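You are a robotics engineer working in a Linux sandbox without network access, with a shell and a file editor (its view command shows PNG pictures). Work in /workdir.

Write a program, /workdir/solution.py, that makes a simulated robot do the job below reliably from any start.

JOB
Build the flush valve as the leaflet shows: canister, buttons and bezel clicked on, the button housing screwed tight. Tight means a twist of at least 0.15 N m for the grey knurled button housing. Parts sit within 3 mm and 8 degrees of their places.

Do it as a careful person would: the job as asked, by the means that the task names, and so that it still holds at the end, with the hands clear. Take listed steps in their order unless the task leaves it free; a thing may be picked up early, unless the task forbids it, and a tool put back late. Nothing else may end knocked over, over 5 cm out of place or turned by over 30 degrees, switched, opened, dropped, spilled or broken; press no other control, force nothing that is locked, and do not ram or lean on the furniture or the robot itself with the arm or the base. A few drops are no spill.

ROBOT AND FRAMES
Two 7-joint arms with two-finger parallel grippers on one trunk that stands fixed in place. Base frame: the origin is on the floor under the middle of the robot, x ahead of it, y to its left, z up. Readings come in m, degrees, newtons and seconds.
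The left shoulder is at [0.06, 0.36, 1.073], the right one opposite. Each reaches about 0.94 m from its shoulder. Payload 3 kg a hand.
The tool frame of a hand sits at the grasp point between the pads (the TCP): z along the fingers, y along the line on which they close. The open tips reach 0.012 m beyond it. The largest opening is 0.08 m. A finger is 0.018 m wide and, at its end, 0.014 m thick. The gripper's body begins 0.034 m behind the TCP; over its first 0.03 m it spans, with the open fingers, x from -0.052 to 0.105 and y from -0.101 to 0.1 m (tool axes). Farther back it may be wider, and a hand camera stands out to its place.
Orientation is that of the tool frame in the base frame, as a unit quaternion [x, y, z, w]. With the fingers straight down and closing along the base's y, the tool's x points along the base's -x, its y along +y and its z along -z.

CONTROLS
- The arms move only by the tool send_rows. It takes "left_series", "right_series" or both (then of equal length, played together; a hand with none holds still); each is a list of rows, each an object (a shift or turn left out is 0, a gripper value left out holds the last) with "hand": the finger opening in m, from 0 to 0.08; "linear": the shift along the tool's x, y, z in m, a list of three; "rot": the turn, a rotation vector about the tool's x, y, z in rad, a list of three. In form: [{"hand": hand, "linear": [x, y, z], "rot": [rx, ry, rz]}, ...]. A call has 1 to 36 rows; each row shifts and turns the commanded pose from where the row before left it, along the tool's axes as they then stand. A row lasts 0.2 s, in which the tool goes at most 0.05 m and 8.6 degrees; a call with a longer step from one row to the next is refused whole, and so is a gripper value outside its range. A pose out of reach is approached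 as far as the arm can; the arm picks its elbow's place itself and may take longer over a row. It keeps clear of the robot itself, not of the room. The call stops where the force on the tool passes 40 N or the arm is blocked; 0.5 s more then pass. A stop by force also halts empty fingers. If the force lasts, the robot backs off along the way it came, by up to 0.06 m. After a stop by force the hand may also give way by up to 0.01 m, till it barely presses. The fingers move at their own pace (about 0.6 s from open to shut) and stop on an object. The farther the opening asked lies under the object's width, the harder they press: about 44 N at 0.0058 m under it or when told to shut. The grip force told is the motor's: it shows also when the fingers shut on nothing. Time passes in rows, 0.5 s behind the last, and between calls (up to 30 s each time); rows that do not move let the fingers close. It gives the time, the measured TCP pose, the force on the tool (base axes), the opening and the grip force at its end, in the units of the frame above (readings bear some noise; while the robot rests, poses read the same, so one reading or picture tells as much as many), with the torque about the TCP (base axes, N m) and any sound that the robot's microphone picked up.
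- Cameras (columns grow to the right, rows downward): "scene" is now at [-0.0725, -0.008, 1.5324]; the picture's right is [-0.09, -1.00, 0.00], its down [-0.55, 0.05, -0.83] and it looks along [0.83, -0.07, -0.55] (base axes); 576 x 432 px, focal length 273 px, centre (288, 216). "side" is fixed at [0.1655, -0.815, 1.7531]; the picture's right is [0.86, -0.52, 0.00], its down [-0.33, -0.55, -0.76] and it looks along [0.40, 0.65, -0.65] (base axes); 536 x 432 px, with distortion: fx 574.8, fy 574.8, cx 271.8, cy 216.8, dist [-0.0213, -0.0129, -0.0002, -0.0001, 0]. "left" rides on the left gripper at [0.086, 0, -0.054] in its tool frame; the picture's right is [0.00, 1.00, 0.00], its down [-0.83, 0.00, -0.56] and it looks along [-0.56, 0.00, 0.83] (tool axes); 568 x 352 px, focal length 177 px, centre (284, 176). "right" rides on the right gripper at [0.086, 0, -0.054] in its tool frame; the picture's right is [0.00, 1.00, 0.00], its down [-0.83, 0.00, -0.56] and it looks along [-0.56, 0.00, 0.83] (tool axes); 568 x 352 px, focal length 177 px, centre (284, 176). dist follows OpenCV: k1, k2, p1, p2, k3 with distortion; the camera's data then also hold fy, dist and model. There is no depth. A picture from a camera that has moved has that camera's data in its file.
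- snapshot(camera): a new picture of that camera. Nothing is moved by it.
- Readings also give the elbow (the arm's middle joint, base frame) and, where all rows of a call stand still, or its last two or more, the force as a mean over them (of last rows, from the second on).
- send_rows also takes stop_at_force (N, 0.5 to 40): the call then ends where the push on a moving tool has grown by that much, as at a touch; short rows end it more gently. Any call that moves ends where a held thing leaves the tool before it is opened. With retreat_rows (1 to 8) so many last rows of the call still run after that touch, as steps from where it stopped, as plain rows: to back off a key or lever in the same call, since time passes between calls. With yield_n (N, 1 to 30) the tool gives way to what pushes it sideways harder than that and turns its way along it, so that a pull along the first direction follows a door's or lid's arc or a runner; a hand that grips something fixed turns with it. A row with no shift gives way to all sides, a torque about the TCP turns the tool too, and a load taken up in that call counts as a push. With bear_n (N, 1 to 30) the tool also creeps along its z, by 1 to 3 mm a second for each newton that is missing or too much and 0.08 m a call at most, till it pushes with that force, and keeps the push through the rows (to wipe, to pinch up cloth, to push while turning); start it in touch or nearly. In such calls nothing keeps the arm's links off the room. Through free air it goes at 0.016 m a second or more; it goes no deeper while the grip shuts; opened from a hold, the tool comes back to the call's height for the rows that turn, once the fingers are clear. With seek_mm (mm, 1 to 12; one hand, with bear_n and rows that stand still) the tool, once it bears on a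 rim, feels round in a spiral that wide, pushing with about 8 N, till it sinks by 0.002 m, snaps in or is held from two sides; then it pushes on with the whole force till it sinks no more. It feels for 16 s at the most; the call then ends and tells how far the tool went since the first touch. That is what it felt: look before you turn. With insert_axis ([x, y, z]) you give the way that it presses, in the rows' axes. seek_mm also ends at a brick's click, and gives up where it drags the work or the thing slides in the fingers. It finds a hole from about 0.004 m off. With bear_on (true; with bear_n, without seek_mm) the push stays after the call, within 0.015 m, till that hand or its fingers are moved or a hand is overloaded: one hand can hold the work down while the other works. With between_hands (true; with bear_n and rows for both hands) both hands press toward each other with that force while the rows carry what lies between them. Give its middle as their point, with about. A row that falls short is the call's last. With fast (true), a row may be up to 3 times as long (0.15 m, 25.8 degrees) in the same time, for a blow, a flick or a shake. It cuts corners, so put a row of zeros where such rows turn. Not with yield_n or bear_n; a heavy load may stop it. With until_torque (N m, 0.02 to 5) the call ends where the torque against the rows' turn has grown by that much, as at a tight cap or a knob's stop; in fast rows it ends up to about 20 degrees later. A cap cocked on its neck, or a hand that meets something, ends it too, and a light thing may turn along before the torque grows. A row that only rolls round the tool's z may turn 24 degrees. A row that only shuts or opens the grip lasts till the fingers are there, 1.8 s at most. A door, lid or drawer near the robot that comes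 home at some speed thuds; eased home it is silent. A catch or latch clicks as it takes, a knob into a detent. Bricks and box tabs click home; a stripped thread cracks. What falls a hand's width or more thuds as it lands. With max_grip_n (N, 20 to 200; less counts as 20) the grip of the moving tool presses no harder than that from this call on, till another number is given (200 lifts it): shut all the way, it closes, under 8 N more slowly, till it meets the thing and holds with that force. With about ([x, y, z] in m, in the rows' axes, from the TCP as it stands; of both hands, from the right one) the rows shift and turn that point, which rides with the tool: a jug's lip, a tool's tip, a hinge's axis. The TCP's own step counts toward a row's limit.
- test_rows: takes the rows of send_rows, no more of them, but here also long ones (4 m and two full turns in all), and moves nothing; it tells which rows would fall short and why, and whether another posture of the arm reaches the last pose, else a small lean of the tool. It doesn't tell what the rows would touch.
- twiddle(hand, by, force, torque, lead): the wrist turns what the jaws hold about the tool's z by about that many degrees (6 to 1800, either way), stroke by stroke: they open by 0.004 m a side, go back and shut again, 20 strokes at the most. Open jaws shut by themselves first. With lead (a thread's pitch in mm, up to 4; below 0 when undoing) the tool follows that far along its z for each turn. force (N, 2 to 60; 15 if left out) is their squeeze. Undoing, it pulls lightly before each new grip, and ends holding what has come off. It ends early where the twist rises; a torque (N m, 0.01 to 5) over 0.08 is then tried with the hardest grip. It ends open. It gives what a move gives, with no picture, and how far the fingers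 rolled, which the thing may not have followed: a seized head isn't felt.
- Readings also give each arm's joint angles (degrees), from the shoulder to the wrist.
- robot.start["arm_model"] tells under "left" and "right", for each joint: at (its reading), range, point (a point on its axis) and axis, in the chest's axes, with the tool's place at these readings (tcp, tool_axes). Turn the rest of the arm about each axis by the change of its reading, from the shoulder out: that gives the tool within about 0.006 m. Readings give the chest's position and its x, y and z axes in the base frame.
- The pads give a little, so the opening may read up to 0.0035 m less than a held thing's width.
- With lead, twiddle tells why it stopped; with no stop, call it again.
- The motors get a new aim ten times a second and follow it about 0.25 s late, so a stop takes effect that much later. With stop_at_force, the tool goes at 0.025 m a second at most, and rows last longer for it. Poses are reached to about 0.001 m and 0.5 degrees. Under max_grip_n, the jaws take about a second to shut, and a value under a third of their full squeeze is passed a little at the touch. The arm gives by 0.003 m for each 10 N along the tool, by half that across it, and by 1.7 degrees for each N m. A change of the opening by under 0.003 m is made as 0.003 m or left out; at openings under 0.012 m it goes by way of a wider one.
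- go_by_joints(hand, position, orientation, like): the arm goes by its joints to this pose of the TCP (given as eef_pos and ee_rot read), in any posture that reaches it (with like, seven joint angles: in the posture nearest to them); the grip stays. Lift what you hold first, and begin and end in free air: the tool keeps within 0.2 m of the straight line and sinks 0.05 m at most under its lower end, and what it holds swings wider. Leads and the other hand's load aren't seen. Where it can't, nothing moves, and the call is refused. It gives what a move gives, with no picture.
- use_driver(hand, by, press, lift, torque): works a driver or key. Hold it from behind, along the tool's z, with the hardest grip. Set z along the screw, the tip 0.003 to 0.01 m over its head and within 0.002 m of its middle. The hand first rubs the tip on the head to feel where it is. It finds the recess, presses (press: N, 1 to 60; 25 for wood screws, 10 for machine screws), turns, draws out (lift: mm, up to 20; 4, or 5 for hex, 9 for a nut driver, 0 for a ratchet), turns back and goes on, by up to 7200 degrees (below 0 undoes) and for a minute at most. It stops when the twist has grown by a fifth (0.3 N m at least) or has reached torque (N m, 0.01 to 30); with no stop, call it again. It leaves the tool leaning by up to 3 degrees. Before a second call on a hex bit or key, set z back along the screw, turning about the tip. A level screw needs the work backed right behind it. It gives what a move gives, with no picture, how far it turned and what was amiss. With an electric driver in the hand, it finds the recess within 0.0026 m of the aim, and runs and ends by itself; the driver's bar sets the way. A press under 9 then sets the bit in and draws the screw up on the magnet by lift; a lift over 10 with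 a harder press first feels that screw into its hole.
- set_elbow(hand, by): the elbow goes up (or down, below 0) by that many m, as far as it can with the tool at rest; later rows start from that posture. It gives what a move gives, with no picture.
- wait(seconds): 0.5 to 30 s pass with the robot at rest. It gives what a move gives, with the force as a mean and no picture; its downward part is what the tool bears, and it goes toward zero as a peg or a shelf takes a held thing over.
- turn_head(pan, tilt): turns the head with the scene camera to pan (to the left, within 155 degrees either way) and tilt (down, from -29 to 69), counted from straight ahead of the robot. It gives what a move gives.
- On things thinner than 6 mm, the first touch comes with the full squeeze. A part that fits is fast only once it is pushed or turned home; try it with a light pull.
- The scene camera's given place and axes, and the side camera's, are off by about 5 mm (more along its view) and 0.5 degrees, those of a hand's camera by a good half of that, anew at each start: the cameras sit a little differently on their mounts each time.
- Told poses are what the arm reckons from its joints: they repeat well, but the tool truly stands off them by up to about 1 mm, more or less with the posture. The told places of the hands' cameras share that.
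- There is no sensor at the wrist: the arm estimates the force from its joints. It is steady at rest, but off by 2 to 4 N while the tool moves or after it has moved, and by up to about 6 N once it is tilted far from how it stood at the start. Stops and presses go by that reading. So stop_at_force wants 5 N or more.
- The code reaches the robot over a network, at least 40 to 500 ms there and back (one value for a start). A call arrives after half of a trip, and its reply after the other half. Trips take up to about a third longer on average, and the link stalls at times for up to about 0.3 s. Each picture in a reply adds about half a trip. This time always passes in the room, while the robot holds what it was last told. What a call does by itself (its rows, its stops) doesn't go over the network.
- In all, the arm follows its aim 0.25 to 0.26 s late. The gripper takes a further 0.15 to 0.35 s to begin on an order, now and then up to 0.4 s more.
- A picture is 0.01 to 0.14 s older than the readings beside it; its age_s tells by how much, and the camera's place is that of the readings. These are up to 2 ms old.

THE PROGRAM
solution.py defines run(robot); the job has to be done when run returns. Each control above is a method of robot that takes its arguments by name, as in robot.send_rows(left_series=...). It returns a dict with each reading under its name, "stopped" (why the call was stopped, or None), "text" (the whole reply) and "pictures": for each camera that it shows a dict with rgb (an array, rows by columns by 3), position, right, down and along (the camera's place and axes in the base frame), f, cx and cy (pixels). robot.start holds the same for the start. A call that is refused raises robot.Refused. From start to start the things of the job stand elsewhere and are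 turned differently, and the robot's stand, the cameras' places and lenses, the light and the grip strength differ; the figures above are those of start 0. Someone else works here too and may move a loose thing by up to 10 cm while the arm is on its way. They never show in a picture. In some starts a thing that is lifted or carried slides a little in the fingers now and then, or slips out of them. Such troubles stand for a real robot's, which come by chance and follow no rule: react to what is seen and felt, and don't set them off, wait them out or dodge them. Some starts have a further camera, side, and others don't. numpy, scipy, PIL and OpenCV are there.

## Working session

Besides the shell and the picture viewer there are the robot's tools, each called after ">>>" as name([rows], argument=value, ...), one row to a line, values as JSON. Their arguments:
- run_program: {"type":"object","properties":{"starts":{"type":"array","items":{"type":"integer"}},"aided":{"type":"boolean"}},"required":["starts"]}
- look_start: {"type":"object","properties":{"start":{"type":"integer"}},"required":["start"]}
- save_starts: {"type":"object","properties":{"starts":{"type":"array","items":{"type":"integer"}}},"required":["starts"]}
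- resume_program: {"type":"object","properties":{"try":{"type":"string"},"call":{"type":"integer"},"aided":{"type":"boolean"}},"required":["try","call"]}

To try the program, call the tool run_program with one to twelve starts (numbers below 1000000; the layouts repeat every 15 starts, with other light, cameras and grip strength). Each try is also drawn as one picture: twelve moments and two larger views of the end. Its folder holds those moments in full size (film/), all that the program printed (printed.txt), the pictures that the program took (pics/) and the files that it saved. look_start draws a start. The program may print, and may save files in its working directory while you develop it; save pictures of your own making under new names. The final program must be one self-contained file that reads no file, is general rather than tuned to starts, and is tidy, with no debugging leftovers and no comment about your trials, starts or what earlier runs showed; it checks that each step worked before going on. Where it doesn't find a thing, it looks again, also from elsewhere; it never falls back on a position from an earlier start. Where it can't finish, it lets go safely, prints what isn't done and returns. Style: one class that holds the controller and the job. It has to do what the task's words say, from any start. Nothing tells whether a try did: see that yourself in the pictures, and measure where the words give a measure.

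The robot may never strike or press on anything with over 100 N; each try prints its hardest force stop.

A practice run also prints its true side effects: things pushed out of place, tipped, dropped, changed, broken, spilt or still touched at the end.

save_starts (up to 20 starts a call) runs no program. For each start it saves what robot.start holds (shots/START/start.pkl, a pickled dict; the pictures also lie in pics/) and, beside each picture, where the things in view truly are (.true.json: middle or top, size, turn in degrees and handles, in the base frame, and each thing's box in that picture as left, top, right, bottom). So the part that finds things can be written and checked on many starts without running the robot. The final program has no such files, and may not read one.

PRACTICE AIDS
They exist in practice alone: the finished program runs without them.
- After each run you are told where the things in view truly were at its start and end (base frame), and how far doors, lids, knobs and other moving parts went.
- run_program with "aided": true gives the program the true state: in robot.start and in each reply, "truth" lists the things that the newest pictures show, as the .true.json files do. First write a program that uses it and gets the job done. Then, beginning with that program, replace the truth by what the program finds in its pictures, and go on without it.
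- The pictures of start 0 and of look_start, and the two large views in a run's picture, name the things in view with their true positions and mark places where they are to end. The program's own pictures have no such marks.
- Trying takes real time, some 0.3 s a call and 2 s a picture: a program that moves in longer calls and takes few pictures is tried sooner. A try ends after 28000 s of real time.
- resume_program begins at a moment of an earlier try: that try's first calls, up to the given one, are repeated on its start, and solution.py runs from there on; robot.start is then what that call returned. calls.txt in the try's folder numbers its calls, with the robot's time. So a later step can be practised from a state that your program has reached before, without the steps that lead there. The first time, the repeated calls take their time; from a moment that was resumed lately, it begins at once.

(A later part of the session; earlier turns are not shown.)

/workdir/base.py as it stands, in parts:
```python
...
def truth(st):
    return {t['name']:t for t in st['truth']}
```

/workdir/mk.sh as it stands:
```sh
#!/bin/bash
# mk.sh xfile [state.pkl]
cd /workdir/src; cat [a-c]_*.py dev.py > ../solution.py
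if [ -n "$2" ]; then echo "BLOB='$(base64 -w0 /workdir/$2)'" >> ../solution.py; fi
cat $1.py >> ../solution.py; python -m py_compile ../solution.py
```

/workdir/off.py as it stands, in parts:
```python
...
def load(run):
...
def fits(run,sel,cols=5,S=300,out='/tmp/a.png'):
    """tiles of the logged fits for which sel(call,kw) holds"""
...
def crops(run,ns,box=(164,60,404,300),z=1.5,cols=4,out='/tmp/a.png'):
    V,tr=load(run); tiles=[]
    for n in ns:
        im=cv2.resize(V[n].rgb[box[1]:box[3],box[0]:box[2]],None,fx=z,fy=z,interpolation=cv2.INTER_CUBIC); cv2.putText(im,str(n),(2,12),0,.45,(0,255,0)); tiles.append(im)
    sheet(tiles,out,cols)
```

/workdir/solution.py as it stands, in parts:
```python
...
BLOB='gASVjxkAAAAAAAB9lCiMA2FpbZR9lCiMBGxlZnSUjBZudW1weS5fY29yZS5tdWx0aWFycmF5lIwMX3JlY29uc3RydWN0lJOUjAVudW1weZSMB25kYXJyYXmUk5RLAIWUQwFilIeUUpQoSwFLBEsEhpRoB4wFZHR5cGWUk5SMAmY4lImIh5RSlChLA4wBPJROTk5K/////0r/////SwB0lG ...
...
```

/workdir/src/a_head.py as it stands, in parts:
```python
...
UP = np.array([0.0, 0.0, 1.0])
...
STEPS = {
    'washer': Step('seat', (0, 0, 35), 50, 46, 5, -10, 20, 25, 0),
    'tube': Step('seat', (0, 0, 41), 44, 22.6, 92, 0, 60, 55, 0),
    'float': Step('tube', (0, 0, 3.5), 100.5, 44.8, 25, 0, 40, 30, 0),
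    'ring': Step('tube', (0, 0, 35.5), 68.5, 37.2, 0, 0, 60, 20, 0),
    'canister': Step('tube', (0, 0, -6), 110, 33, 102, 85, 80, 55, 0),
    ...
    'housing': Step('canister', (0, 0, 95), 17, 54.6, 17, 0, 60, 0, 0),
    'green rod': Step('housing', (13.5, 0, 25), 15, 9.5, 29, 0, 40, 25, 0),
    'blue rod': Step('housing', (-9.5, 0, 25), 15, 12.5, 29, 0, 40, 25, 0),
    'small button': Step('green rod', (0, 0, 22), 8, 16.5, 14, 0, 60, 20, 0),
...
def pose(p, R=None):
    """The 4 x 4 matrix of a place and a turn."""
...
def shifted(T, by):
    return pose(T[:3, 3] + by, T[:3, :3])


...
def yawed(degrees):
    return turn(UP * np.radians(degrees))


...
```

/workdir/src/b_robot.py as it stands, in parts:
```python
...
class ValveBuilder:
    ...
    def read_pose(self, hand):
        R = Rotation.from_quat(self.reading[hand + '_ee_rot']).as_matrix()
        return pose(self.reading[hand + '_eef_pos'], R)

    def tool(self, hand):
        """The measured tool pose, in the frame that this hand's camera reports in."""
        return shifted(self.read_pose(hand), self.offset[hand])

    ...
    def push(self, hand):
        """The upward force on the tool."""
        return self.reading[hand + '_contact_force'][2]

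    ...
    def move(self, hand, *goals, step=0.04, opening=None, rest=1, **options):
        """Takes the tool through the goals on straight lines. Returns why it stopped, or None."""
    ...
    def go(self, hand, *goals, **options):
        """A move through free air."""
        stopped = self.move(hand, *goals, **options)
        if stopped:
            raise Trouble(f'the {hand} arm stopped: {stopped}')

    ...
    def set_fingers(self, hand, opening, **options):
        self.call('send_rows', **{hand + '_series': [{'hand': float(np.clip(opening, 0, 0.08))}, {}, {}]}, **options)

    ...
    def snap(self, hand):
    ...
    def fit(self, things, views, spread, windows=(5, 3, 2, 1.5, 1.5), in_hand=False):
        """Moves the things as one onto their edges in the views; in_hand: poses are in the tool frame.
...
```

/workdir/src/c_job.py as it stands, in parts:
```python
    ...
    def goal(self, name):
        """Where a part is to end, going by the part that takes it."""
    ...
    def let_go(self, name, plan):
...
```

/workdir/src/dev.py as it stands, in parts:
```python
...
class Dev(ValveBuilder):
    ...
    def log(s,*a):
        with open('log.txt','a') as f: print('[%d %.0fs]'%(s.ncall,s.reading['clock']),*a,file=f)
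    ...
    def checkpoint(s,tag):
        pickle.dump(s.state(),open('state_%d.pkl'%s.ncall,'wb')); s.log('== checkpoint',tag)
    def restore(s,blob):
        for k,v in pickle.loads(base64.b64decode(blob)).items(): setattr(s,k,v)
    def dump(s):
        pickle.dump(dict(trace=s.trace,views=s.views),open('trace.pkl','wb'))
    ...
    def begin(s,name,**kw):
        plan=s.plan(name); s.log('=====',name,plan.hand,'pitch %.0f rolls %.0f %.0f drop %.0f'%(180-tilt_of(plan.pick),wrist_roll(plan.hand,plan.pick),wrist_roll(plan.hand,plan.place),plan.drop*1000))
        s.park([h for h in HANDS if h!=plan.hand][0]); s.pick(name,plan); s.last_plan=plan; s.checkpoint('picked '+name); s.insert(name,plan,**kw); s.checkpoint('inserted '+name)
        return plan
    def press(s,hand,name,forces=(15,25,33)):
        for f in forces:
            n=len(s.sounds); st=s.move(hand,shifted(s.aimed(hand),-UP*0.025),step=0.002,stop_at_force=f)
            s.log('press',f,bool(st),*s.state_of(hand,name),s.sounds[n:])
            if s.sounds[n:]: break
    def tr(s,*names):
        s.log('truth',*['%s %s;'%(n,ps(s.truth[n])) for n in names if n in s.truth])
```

>>> resume_program(try="runs/012_start13", call=249, aided=true)

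```text
start 13: the program ran to its end; ended at 439 s after 49 calls; force stops 0; side effects: flushv head is still touched; picture: runs/013_start13/film.png
truly, at the start (base frame, m): valve seat middle [0.722, 0.007, 0.782], turned -61.0 degrees; red seal washer middle [0.783, -0.207, 0.761], turned -62.0 degrees; black piston tube middle [0.807, 0.218, 0.792], turned -91.0 degrees; yellow float middle [0.74, 0.163, 0.756], turned -81.0 degrees; steel weight ring middle [0.594, 0.104, 0.745], turned -124.0 degrees; white overflow pipe middle [0.848, -0.331, 0.81], turned -62.0 degrees; orange pipe brace middle [0.71, 0.298, 0.745], turned -94.0 degrees; blue push rod middle [0.808, -0.256, 0.763], turned -62.0 degrees; green push rod middle [0.827, -0.292, 0.763], turned -62.0 degrees; blue valve canister middle [0.815, 0.297, 0.796], turned -106.0 degrees; grey knurled button housing middle [0.64, 0.238, 0.76], turned -94.0 degrees; large flush button middle [0.692, -0.134, 0.749], turned -72.0 degrees; small flush button middle [0.781, -0.131, 0.749], turned -83.0 degrees; chrome button bezel middle [0.635, -0.267, 0.756], turned -117.0 degrees; valve parts board middle [0.815, -0.269, 0.755], turned -62.0 degrees
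truly, at the end (base frame, m): valve seat middle [0.709, 0.009, 0.782], turned -123.0 degrees; white overflow pipe middle [0.681, -0.023, 0.827], turned -33.0 degrees; orange pipe brace middle [0.697, 0.001, 0.866], turned -136.0 degrees; blue push rod middle [0.808, -0.256, 0.763], turned -62.0 degrees; green push rod middle [0.827, -0.291, 0.763], turned -62.0 degrees; blue valve canister middle [0.717, 0.022, 0.832], turned 155.0 degrees; grey knurled button housing middle [0.717, 0.022, 0.891], turned 121.0 degrees; large flush button middle [0.692, -0.134, 0.749], turned -72.0 degrees; small flush button middle [0.781, -0.131, 0.749], turned -83.0 degrees; chrome button bezel middle [0.635, -0.267, 0.756], turned -117.0 degrees; leaflet middle [1.046, 0.031, 0.873], turned -97.0 degrees; valve parts board middle [0.815, -0.269, 0.755], turned -62.0 degrees
```

```bash
cd /workdir; cat runs/013_start13/log.txt | sed 's/ tilt 0.00//g' | cut -c1-200
```

```text
[256 393s]     fit ['seat', 'washer', 'tube', 'float', 'ring', 'canister', 'pipe', 'brace', 'housing']  3 d [-0.66 -0.7   0.06] r [-0.   -0.    0.23] share 0.57
[256 393s]     fit ['housing']  3 d [-1.03  0.24  0.68] r [0.   0.   0.24] share 0.86
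[257 395s]    settle [ 0.26  0.11 -0.08]
[259 398s] gripped [714.3  21.7 907.3] roll 0.0 [-0.6, -1.1, -1.0] [0.0, 0.01, 0.13] 0.047
[259 398s] == checkpoint gripped
[260 401s] bear [714.5  21.6 907.3] roll 0.0 [-3.5, 0.2, 9.5] [0.04, -0.02, 0.1] 0.047
[261 402s] fine 10 [714.4  21.5 907.2] roll -4.1 [-3.9, -0.1, 10.2] [0.0, 0.19, 0.11] 0.047
[262 403s] fine 10 [714.4  21.5 907.2] roll -7.7 [-4.0, 0.0, 9.8] [-0.23, 0.17, -0.11] 0.047
[263 403s] truth housing [715.  22. 871.] yaw -158.0; seat [715.12  21.49 740.  ] yaw -75.0; canister [715.  22. 776.] yaw -143.0;
[264 405s] fine 10 [714.5  21.5 907.2] roll -12.1 [-3.1, 3.0, 9.7] [-0.12, 0.12, 0.05] 0.047
[265 406s] fine 10 [714.6  21.5 907.1] roll -15.6 [-1.8, 2.9, 10.7] [-0.33, 0.54, 0.11] 0.047
[266 406s] truth housing [715.  22. 871.] yaw -166.0; seat [715.12  21.49 740.  ] yaw -75.0; canister [715.  22. 776.] yaw -143.0;
[267 408s] fine 10 [714.6  21.5 907.1] roll -19.9 [-3.3, 1.6, 7.4] [-0.27, 0.18, 0.36] 0.047
[268 409s] fine 10 [715.3  21.3 907.1] roll -23.7 [-4.6, 2.1, 11.0] [-0.25, 0.22, 0.3] 0.047
[269 409s] truth housing [716.  22. 871.] yaw -174.0; seat [715.12  21.49 740.  ] yaw -75.0; canister [716.  22. 776.] yaw -146.0;
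[270 410s] fine 10 [715.7  21.1 906.9] roll -27.6 [0.9, -1.3, 10.0] [-0.22, 0.09, 0.09] 0.0473
[271 412s] fine 10 [714.8  20.3 906.8] roll -31.7 [-3.4, -1.6, 9.4] [-0.11, 0.14, 0.18] 0.0473
[272 412s] truth housing [715.  20. 871.] yaw 179.0; seat [715.14  20.72 740.  ] yaw -79.0; canister [715.  20. 776.] yaw -152.0;
[273 414s] bear [715.   20.3 906.8] roll -31.8 [-6.0, 0.5, 20.3] [-0.06, 0.31, 0.11] 0.0473
[274 415s] fine 20 [715.2  19.9 906.7] roll -35.8 [-1.7, -0.2, 18.8] [-0.23, 0.62, 0.34] 0.0473
[275 417s] fine 20 [715.3  19.9 906.6] roll -39.3 [-4.7, 0.0, 19.6] [-0.26, 0.22, 0.63] 0.0473
[276 417s] truth housing [715.  20. 871.] yaw 173.0; seat [715.14  20.72 740.  ] yaw -79.0; canister [715.  20. 776.] yaw -157.0;
[277 418s] fine 20 [715.5  20.  906.6] roll -42.6 [-1.7, -3.0, 19.5] [-0.21, 0.39, 0.53] 0.0473
[278 419s] fine 20 [715.2  19.7 906.6] roll -46.7 [-5.5, -0.9, 20.6] [-0.35, 0.37, 0.79] 0.0473
[279 419s] truth housing [715.  20. 871.] yaw 166.0; seat [715.17  19.89 740.  ] yaw -83.0; canister [715.  20. 776.] yaw -162.0;
[280 421s] fine 20 [715.1  20.  906.6] roll -50.6 [-5.4, -1.1, 18.8] [-0.12, 0.4, 0.8] 0.0473
[281 422s] fine 20 [715.4  19.9 906.5] roll -54.7 [-4.3, 0.6, 20.0] [-0.26, 0.25, 0.87] 0.0473
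[282 422s] truth housing [716.  21. 871.] yaw 159.0; seat [715.74  21.   740.  ] yaw -89.0; canister [716.  21. 776.] yaw -169.0;
[283 424s] fine 20 [715.4  19.7 906.5] roll -58.4 [-6.1, 0.3, 21.3] [-0.17, 0.21, 0.59] 0.0473
[284 425s] fine 20 [715.5  20.1 906.5] roll -62.9 [-4.9, -1.4, 21.8] [-0.08, 0.13, 0.64] 0.0473
[285 425s] truth housing [716.  21. 871.] yaw 151.0; seat [715.57  20.92 740.  ] yaw -96.0; canister [716.  21. 776.] yaw -176.0;
[286 427s] bear [715.7  20.  906.5] roll -63.2 [-7.5, 0.2, 31.8] [0.04, 0.29, 0.49] 0.0473
[287 429s] fine 30 [715.6  19.7 906.5] roll -66.3 [-7.4, 1.3, 29.5] [0.05, 0.59, 0.88] 0.0473
[288 430s] fine 30 [716.2  19.  906.4] roll -70.4 [-6.3, -0.8, 29.8] [0.02, 0.47, 0.94] 0.0473
[289 430s] truth housing [717.  20. 871.] yaw 144.0; seat [717.12  20.67 740.  ] yaw -102.0; canister [717.  20. 776.] yaw 177.0;
[290 432s] fine 30 [715.5  18.9 906.4] roll -74.6 [-6.6, -2.6, 31.0] [-0.02, 0.46, 0.92] 0.0473
[291 433s] fine 30 [715.7  19.3 906.4] roll -78.1 [-6.6, 1.9, 30.3] [-0.24, 0.75, 0.81] 0.0473
[292 433s] truth housing [716.  21. 871.] yaw 137.0; seat [715.88  20.18 740.  ] yaw -109.0; canister [716.  21. 776.] yaw 170.0;
[293 434s] fine 30 [716.1  19.7 906.5] roll -82.4 [-6.1, -0.1, 29.9] [0.2, 0.19, 1.0] 0.0473
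[294 436s] fine 30 [715.6  19.4 906.5] roll -86.4 [-4.1, -2.1, 30.2] [0.24, 0.5, 1.01] 0.0473
[295 436s] truth housing [716.  21. 871.] yaw 129.0; seat [716.58  20.48 740.  ] yaw -116.0; canister [716.  21. 776.] yaw 163.0;
[296 437s] fine 30 [716.   20.1 906.5] roll -90.3 [-5.5, -0.9, 30.6] [0.21, 0.62, 0.84] 0.0473
[297 438s] fine 30 [715.9  20.2 906.4] roll -94.4 [-4.9, 0.6, 28.2] [0.24, 0.51, 0.67] 0.0473
[298 438s] truth housing [717.  22. 871.] yaw 122.0; seat [717.17  21.58 740.  ] yaw -123.0; canister [717.  22. 776.] yaw 155.0;
```

```bash
cd /workdir; cat > src/x3.py <<'E'

def run(robot):
    b=Dev(robot); b.restore(BLOB); h='left'; b.ncall=268
    try:
        T=b.tool(h); b.aim[h]=shifted(b.read_pose(h),-UP*0.00055*b.push(h)); b.move(h,T,rest=2)
        b.set_fingers(h,0.062); b.go(h,shifted(T,UP*0.04)); v=b.snap(h)
        b.world['housing']=b.world['housing']@pose([0,0,0],yawed(-23)); b.world.update(b.fit({'housing':b.world['housing']},[v],(1,1,1,0,0,5))[0])
        b.checkpoint('tight')
        for name in ('green rod','blue rod'):
            plan=b.begin(name,probe=0.001); b.let_go(name,plan); b.tr(name,'housing'); b.checkpoint(name)
    except Exception: b.log(traceback.format_exc())
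    finally: b.dump()
E
./mk.sh x3 runs/013_start13/state_259.pkl
```

```text
(no output)
```

>>> resume_program(try="runs/013_start13", call=268, aided=true)

```text
start 13: the program ran to its end; ended at 482 s after 61 calls; force stops 0; side effects: none; picture: runs/014_start13/film.png
truly, at the start (base frame, m): valve seat middle [0.722, 0.007, 0.782], turned -61.0 degrees; red seal washer middle [0.783, -0.207, 0.761], turned -62.0 degrees; black piston tube middle [0.807, 0.218, 0.792], turned -91.0 degrees; yellow float middle [0.74, 0.163, 0.756], turned -81.0 degrees; steel weight ring middle [0.594, 0.104, 0.745], turned -124.0 degrees; white overflow pipe middle [0.848, -0.331, 0.81], turned -62.0 degrees; orange pipe brace middle [0.71, 0.298, 0.745], turned -94.0 degrees; blue push rod middle [0.808, -0.256, 0.763], turned -62.0 degrees; green push rod middle [0.827, -0.292, 0.763], turned -62.0 degrees; blue valve canister middle [0.815, 0.297, 0.796], turned -106.0 degrees; grey knurled button housing middle [0.64, 0.238, 0.76], turned -94.0 degrees; large flush button middle [0.692, -0.134, 0.749], turned -72.0 degrees; small flush button middle [0.781, -0.131, 0.749], turned -83.0 degrees; chrome button bezel middle [0.635, -0.267, 0.756], turned -117.0 degrees; valve parts board middle [0.815, -0.269, 0.755], turned -62.0 degrees
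truly, at the end (base frame, m): valve seat middle [0.719, 0.007, 0.782], turned -76.0 degrees; white overflow pipe middle [0.73, -0.035, 0.824], turned 9.0 degrees; orange pipe brace middle [0.722, -0.007, 0.866], turned -78.0 degrees; blue push rod middle [0.725, 0.023, 0.91], turned -41.0 degrees; green push rod middle [0.702, 0.021, 0.91], turned -6.0 degrees; blue valve canister middle [0.715, 0.022, 0.832], turned -146.0 degrees; grey knurled button housing middle [0.715, 0.022, 0.891], turned -175.0 degrees; large flush button middle [0.692, -0.134, 0.749], turned -72.0 degrees; small flush button middle [0.781, -0.131, 0.749], turned -83.0 degrees; chrome button bezel middle [0.635, -0.267, 0.756], turned -117.0 degrees; leaflet middle [1.046, 0.031, 0.873], turned -97.0 degrees; valve parts board middle [0.815, -0.269, 0.755], turned -62.0 degrees
```

```bash
cd /workdir; cat runs/014_start13/log.txt | sed 's/ tilt 0.00//g' | cut -c1-200;  python - <<'E'
from off import *
V,tr=load('014_start13'); ns=sorted(V); print(ns)
crops('014_start13',ns[3:11]+ns[-4:],box=(204,110,364,270),z=2.3)
E
```

```text
[272 413s]     fit ['housing']  1 d [ 0.67 -0.22 -0.11] r [ 0.    0.   -1.09] share 0.85
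[272 413s] == checkpoint tight
[272 413s] ===== green rod right pitch 0 rolls 30 0 drop 0
[279 422s]     fit ['green rod']  3 d [-0.46  0.6  -0.02] r [-0.  0.  0.] share 0.47
[281 425s] descend None miss [-1.04 -0.05 -0.26]
[282 426s] grip 9.0 40.1 [1.8, -1.7, 0.2]
[283 426s]     fit ['green rod'] H 1 d [-0.11 -0.16 -0.2 ] r [ 0.03 -0.    0.  ] share 0.20
[285 428s]     fit ['green rod'] H 1 d [-0.09  0.13 -0.15] r [-0.02 -0.01  0.  ] share 0.35
[285 428s] == checkpoint picked green rod
[291 436s]     fit ['seat', 'washer', 'tube', 'float', 'ring', 'canister', 'pipe', 'brace', 'housing']  3 d [-0.04 -0.71  0.76] r [-0. -0.  0.] share 0.48
[291 436s]     fit ['housing']  3 d [-0.08 -0.06  0.09] r [-0.    0.    0.07] share 0.77
[291 436s]     fit ['green rod'] H 3 d [-0.14  0.62 -0.24] r [-0.02  0.01 -0.  ] share 0.61
[292 437s]    settle [0.37 0.84 0.22]
[293 439s]    settle [-0.13 -0.46 -0.08]
[294 441s]    settle [-0.03  0.64  0.12]
[295 443s]    settle [-0.39  0.1  -0.37]
[296 443s] over [-0.26  0.07 17.71] 0.484209597577133 [0.8, -0.1, 1.1] 9.0
[297 445s] entry False [ 0.86 -0.19  9.39] 0.4770142977189953 [-0.2, -0.2, 0.0] 9.0
[298 446s] down False [-0.79 -0.16 -0.39] 0.220033173906076 [2.1, 0.8, -0.3] 9.0
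[299 446s] == checkpoint inserted green rod
[302 449s]     fit ['green rod']  1 d [ 0.1  -0.22 -0.55] r [-0. -0.  0.] share 0.61
[302 449s] truth green rod [702.  21. 895.] yaw -6.0; housing [715.  22. 871.] yaw -175.0;
[302 449s] == checkpoint green rod
[302 449s] ===== blue rod right pitch 0 rolls 0 0 drop 0
[308 456s]     fit ['blue rod']  3 d [-0.57 -0.27  0.32] r [ 0. -0. -0.] share 0.76
[310 459s] descend None miss [-0.41 -0.28 -0.23]
[311 461s] grip 11.799999999999999 40.7 [1.1, 0.9, 1.3]
[312 461s]     fit ['blue rod'] H 1 d [-0.1  -0.17 -0.17] r [ 0.05 -0.02 -0.  ] share 0.45
[314 463s]     fit ['blue rod'] H 1 d [-0.06  0.7  -0.09] r [-0.12  0.    0.  ] share 0.50
[314 463s] == checkpoint picked blue rod
[320 471s]     fit ['seat', 'washer', 'tube', 'float', 'ring', 'canister', 'pipe', 'brace', 'housing', 'green rod']  3 d [-0.34 -0.15  0.55] r [-0.   -0.    0.05] share 0.50
[320 471s]     fit ['housing']  3 d [-0.18 -0.02  0.08] r [-0.    0.   -0.46] share 0.88
[320 471s]     fit ['blue rod'] H 3 d [-0.21  0.59 -0.42] r [-0.09 -0.14  0.  ] share 0.92
[321 473s]    settle [-0.79  0.05 -0.11]
[322 475s]    settle [-0.18 -0.05 -0.31]
[323 475s] over [ 0.01 -0.12 17.59] 0.05769687760217806 [1.1, 0.6, -0.1] 11.5
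[324 477s] entry False [0.21 0.18 9.29] 0.05769687760217806 [1.2, 0.8, -0.1] 11.5
[325 478s] down False [ 0.31  0.28 -0.81] 0.05824720576774251 [0.8, 0.7, 0.1] 11.5
[326 478s] == checkpoint inserted blue rod
[329 481s]     fit ['blue rod']  1 d [-0.44  0.33 -1.65] r [-0. -0. -0.] share 0.95
[329 481s] truth blue rod [725.  23. 895.] yaw -41.0; housing [715.  22. 871.] yaw -175.0;
[329 481s] == checkpoint blue rod
[272, 275, 277, 279, 283, 285, 287, 289, 291, 296, 299, 302, 304, 306, 308, 312, 314, 316, 318, 320, 323, 326, 329]
```

View /tmp/a.png

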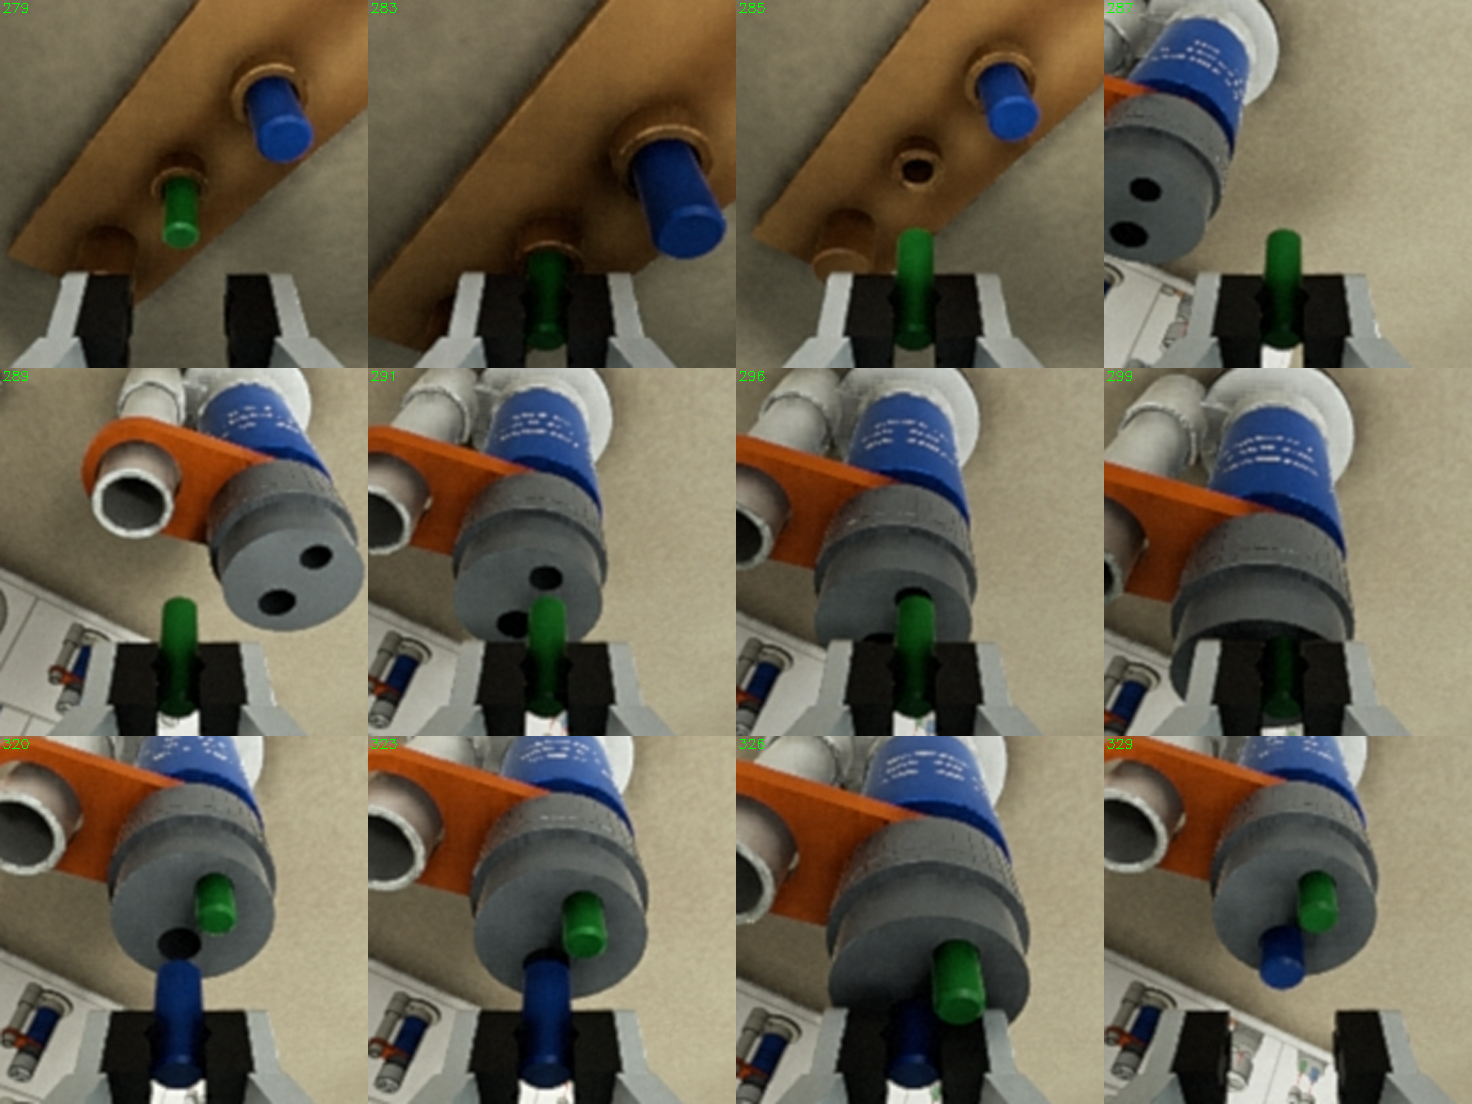

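```bash
cd /workdir; sed -i "s/(13.5, 0, 25), 15/(13.5, 0, 24), 16/; s/(-9.5, 0, 25), 15/(-9.5, 0, 24), 16/" src/a_head.py; cat > src/x3.py <<'E'

def run(robot):
    b=Dev(robot); b.restore(BLOB); h='left'
    try:
        for n in ('green rod','blue rod'): b.world[n]=b.goal(n)
        for name in ('small button','large button'):
            plan=b.begin(name,probe=0.006); b.press(plan.hand,name,(12,18,25,32)); b.snap(plan.hand); b.let_go(name,plan); b.tr(name,'housing'); b.checkpoint(name)
            b.world[name]=shifted(b.world[name],UP*(b.truth[name][2,3]-b.world[name][2,3]))
        STEPS['bezel']=STEPS['bezel']._replace(entry=(b.world['large button'][2,3]+0.018-b.goal('bezel')[2,3])*1000)
        name='bezel'; plan=b.begin(name,probe=0.012); b.press(plan.hand,name,(12,18,25,32)); b.snap(plan.hand); b.let_go(name,plan); b.tr(name,'housing','small button','large button'); b.checkpoint(name)
    except Exception: b.log(traceback.format_exc())
    finally: b.dump()
E
./mk.sh x3 runs/014_start13/state_329.pkl
```

```text
(no output)
```

>>> resume_program(try="runs/014_start13", call=329, aided=true)

```text
start 13: the program ran to its end; ended at 592 s after 89 calls; force stops 0; side effects: none; picture: runs/015_start13/film.png
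truly, at the start (base frame, m): valve seat middle [0.722, 0.007, 0.782], turned -61.0 degrees; red seal washer middle [0.783, -0.207, 0.761], turned -62.0 degrees; black piston tube middle [0.807, 0.218, 0.792], turned -91.0 degrees; yellow float middle [0.74, 0.163, 0.756], turned -81.0 degrees; steel weight ring middle [0.594, 0.104, 0.745], turned -124.0 degrees; white overflow pipe middle [0.848, -0.331, 0.81], turned -62.0 degrees; orange pipe brace middle [0.71, 0.298, 0.745], turned -94.0 degrees; blue push rod middle [0.808, -0.256, 0.763], turned -62.0 degrees; green push rod middle [0.827, -0.292, 0.763], turned -62.0 degrees; blue valve canister middle [0.815, 0.297, 0.796], turned -106.0 degrees; grey knurled button housing middle [0.64, 0.238, 0.76], turned -94.0 degrees; large flush button middle [0.692, -0.134, 0.749], turned -72.0 degrees; small flush button middle [0.781, -0.131, 0.749], turned -83.0 degrees; chrome button bezel middle [0.635, -0.267, 0.756], turned -117.0 degrees; valve parts board middle [0.815, -0.269, 0.755], turned -62.0 degrees
truly, at the end (base frame, m): valve seat middle [0.719, 0.007, 0.782], turned -76.0 degrees; white overflow pipe middle [0.73, -0.035, 0.824], turned 9.0 degrees; orange pipe brace middle [0.722, -0.007, 0.866], turned -79.0 degrees; blue push rod middle [0.725, 0.023, 0.91], turned -45.0 degrees; green push rod middle [0.702, 0.021, 0.91], turned -7.0 degrees; blue valve canister middle [0.716, 0.022, 0.832], turned -147.0 degrees; grey knurled button housing middle [0.716, 0.022, 0.891], turned -175.0 degrees; large flush button middle [0.725, 0.023, 0.925], turned -124.0 degrees; small flush button middle [0.702, 0.021, 0.925], turned -161.0 degrees; chrome button bezel middle [0.716, 0.022, 0.912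], turned -177.0 degrees; leaflet middle [1.046, 0.031, 0.873], turned -97.0 degrees; valve parts board middle [0.815, -0.269, 0.755], turned -62.0 degrees
```

```bash
cd /workdir; cat runs/015_start13/log.txt | sed 's/ tilt 0.00//g; s/stopped in row.*much//' | cut -c1-200;  python - <<'E'
from off import *
V,tr=load('015_start13'); ns=sorted(V); print(ns)
crops('015_start13',[ns[i] for i in (2,4,7,9,10,11,14,16,19,22,23,26,28,29,31,32,33,34,35,-1) if i<len(ns)],box=(204,110,364,270),z=1.9,cols=5)
E
```

```text
[329 482s] ===== small button right pitch 0 rolls -80 10 drop 0
[335 489s]     fit ['small button']  3 d [-0.27 -1.29  0.95] r [ 0. -0. -0.] share 0.65
[337 492s] descend None miss [ 0.17 -0.08 -0.06]
[338 494s] grip 16.0 39.8 [-0.5, 0.2, -0.8]
[339 494s]     fit ['small button'] H 1 d [-0.04  0.22 -0.09] r [ 0.03 -0.05 -0.  ] share 0.31
[341 495s]     fit ['small button'] H 1 d [-0.23  0.54 -0.41] r [ 0.08  0.02 -0.  ] share 0.46
[341 495s] == checkpoint picked small button
[347 503s]     fit ['seat', 'washer', 'tube', 'float', 'ring', 'canister', 'pipe', 'brace', 'housing', 'green rod', 'blue rod']  3 d [ 0.07 -0.05  0.01] r [-0.   -0.   -0.51] share 0.50
[347 503s]     fit ['green rod']  3 d [-0.18  0.02 -0.01] r [ 0. -0.  0.] share 0.42
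[347 503s]     fit ['small button'] H 3 d [-0.23  0.56 -0.66] r [ 0.31 -0.38 -0.  ] share 0.68
[348 505s]    settle [ 0.1   0.19 -0.56]
[349 505s] over [ 0.07  0.15 10.46] 0.0691849900002042 [1.7, 0.0, 1.6] 16.0
[350 507s] entry False [-0.21  0.26  2.16] 0.15687035947065978 [1.7, 0.9, 0.2] 16.0
[351 508s]   >>  {'heard': 'snap'}
[351 508s] down False [ 0.59  0.19 -1.84] 0.22871008112302868 [0.0, 0.3, 6.1] 16.0
[352 508s] == checkpoint inserted small button
[353 510s]   >> stopped in row 6 (right hand): the force on the tool changed by as muc 
[353 510s] press 12 True [ 0.95  0.56 -1.8 ] 0.32599324841191885 [0.4, -0.1, 2.9] 16.0 []
[354 512s]   >> stopped in row 8 (right hand): the force on the tool changed by as muc 
[354 512s] press 18 True [ 0.93  0.5  -1.9 ] 0.06979331033197736 [1.8, 0.0, 3.0] 15.8 []
[355 515s]   >> stopped in row 10 (right hand): the force on the tool changed by as mu 
[355 515s] press 25 True [ 1.19  0.61 -2.  ] 0.2657231983906965 [2.3, -0.8, 4.1] 16.0 []
[356 518s]   >> stopped in row 13 (right hand): the force on the tool changed by as mu 
[356 518s] press 32 True [ 2.71  1.42 -2.1 ] 0.9254211192994533 [0.6, -0.7, 5.1] 16.0 []
[360 522s]     fit ['small button']  1 d [-0.19  0.18 -0.03] r [-0. -0. -0.] share 0.75
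[360 522s] truth small button [702.  21. 916.] yaw -161.0; housing [715.  22. 871.] yaw -175.0;
[360 522s] == checkpoint small button
[360 522s] ===== large button right pitch 0 rolls -50 10 drop 0
[366 530s]     fit ['large button']  3 d [-0.67 -0.39  0.66] r [-0. -0.  0.] share 0.68
[368 533s] descend None miss [-0.18  0.6   0.39]
[369 534s] grip 22.700000000000003 39.5 [0.5, -1.3, 0.6]
[370 534s]     fit ['large button'] H 1 d [-0.23  0.32 -0.43] r [ 0.15 -0.15  0.  ] share 0.61
[372 536s]     fit ['large button'] H 1 d [-0.21  0.39 -0.44] r [ 0.12 -0.16  0.  ] share 0.68
[372 536s] == checkpoint picked large button
[378 543s]     fit ['seat', 'washer', 'tube', 'float', 'ring', 'canister', 'pipe', 'brace', 'housing', 'green rod', 'blue rod', 'small button']  3 d [-0.11 -0.02  0.28] r [-0.    0.   -0.47] share 0.4
[378 543s]     fit ['blue rod']  3 d [-0.28  0.05 -0.02] r [ 0. -0.  0.] share 0.34
[378 543s]     fit ['large button'] H 3 d [-0.06  0.5  -0.58] r [ 0.02 -0.61  0.  ] share 0.68
[379 545s]    settle [-0.39  0.09  0.39]
[380 547s]    settle [-0.39  0.09  0.49]
[381 548s]    settle [-0.19  0.29  0.49]
[382 548s] over [-0.18  0.27 11.43] 0.19588836187044542 [2.0, -0.2, -1.3] 22.700000000000003
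[383 550s] entry False [1.42 0.14 5.83] 0.10866838116772265 [2.2, 0.7, 4.9] 22.700000000000003
[384 552s]   >> stopped in row 3 (right hand): the force on the tool changed by as muc 
[384 552s] down True [0.68 0.35 5.02] 0.32606131562426943 [2.3, 0.0, -0.1] 22.700000000000003
[385 552s] == checkpoint inserted large button
[386 554s]   >> stopped in row 10 (right hand): the force on the tool changed by as mu {'heard': 'snap'}
[386 554s] press 12 True [ 0.76 -0.1  -2.57] 0.4726733250230887 [0.5, -0.5, 1.1] 22.700000000000003 ['snap']
[390 557s]     fit ['large button']  1 d [ 0.05  0.61 -0.69] r [-0.  0.  0.] share 0.87
[390 557s] truth large button [725.  23. 916.] yaw -124.0; housing [715.  22. 871.] yaw -175.0;
[390 557s] == checkpoint large button
[390 557s] ===== bezel right pitch 0 rolls -10 71 drop 0
[396 565s]     fit ['bezel']  3 d [-1.32  0.3   1.86] r [ 0.   -0.   -0.36] share 0.76
[398 568s] descend None miss [-0.86  0.08  0.18]
[399 570s] grip 53.5 40.2 [1.2, -0.5, 1.0]
[400 570s]     fit ['bezel'] H 1 d [ 0.11  0.56 -0.37] r [ 0.21 -0.15 -0.19] share 0.87
[402 572s]     fit ['bezel'] H 1 d [-0.13  0.24 -0.2 ] r [ 0.26 -0.21  0.02] share 0.67
[402 572s] == checkpoint picked bezel
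[406 576s]     fit ['seat', 'washer', 'tube', 'float', 'ring', 'canister', 'pipe', 'brace', 'housing', 'green rod', 'blue rod', 'small button', 'large button']  2 d [ 0.41  0.41 -0.24] r [ 0.   -0.   
[406 576s]     fit ['housing']  2 d [-0.04  0.29  0.01] r [ 0.  0. -0.] share 0.40
[406 576s]     fit ['bezel'] H 2 d [-0.65  0.32 -0.04] r [-0.26 -0.3   0.02] share 0.71
[407 578s]    settle [ 0.27 -0.57  0.33]
[408 579s]    settle [0.37 0.43 0.33]
[409 581s]    settle [ 0.23 -0.2   0.23]
[410 581s] over [ 0.08 -0.18 31.89] 0.44351457065992894 [1.3, -0.6, 1.0] 53.5
[411 583s] entry False [ 0.04  0.39 22.58] 0.06379583776306567 [-0.6, 0.3, 0.1] 53.5
[412 587s]   >> stopped in row 14 (right hand): the force on the tool changed by as mu 
[412 587s] down True [ 0.34  0.19 -6.92] 0.06379583776306567 [1.1, -1.0, 1.3] 53.5
[413 587s] == checkpoint inserted bezel
[414 589s]   >> stopped in row 7 (right hand): the force on the tool changed by as muc {'heard': 'snap'}
[414 589s] press 12 True [ 0.51  0.93 -8.05] 0.0637734330809792 [1.1, -0.3, -0.2] 53.5 ['snap']
[418 592s]     fit ['bezel']  1 d [0.22 0.   0.09] r [0.   0.   0.54] share 0.32
[418 592s] truth bezel [716.  22. 895.] yaw -177.0; housing [716.  22. 871.] yaw -175.0; small button [702.  21. 916.] yaw -161.0; large button [725.  23. 916.] yaw -124.0;
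[418 592s] == checkpoint bezel
[331, 333, 335, 339, 341, 343, 345, 347, 349, 352, 357, 360, 362, 364, 366, 370, 372, 374, 376, 378, 382, 385, 387, 390, 392, 394, 396, 400, 402, 404, 406, 410, 413, 415, 418]
```

View /tmp/a.png

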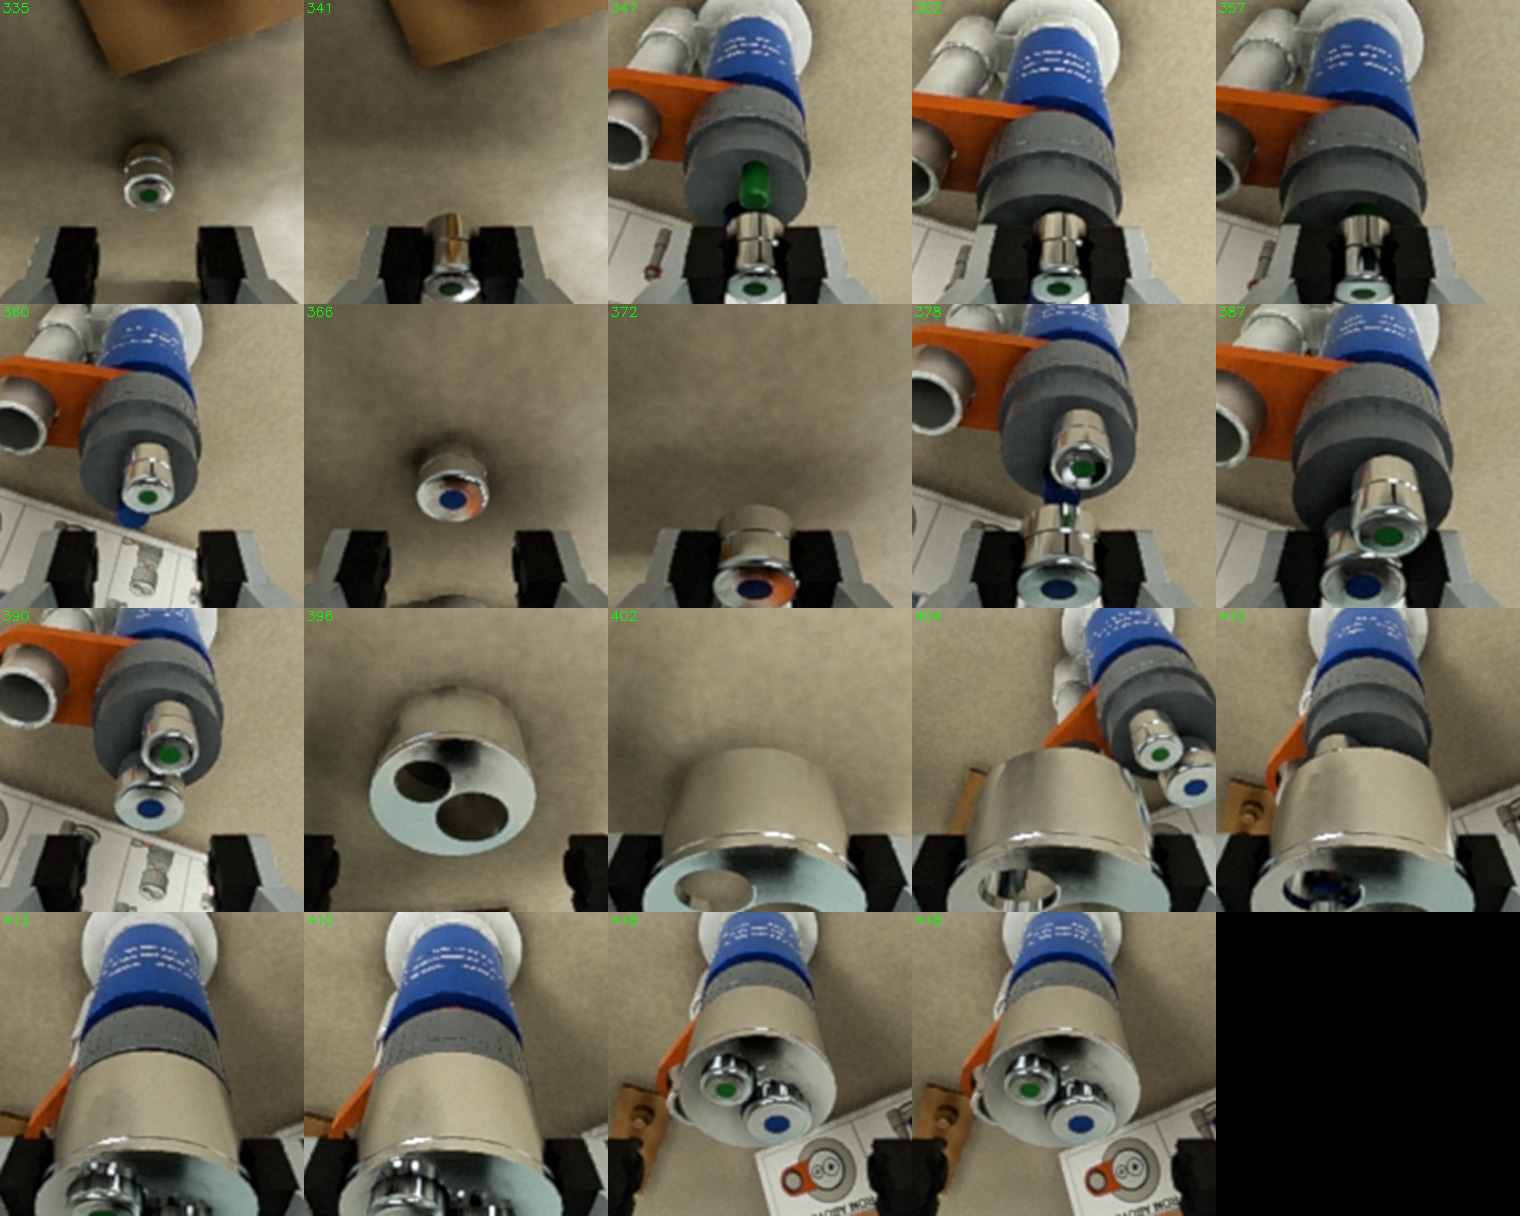

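```bash
cd /workdir; python - <<'E'
from off import *
fits('009_start13',lambda n,kw:n in(165,169,171) or (n==175 and len(kw['things'])==1) or n==187,out='/tmp/a.png',cols=5,S=310)
fits('015_start13',lambda n,kw:n in(335,341,366,372,396,402,390,418) or (n==378 and len(kw['things'])==1),out='/tmp/b.png',cols=7,S=220)
E
```

```text
(no output)
```

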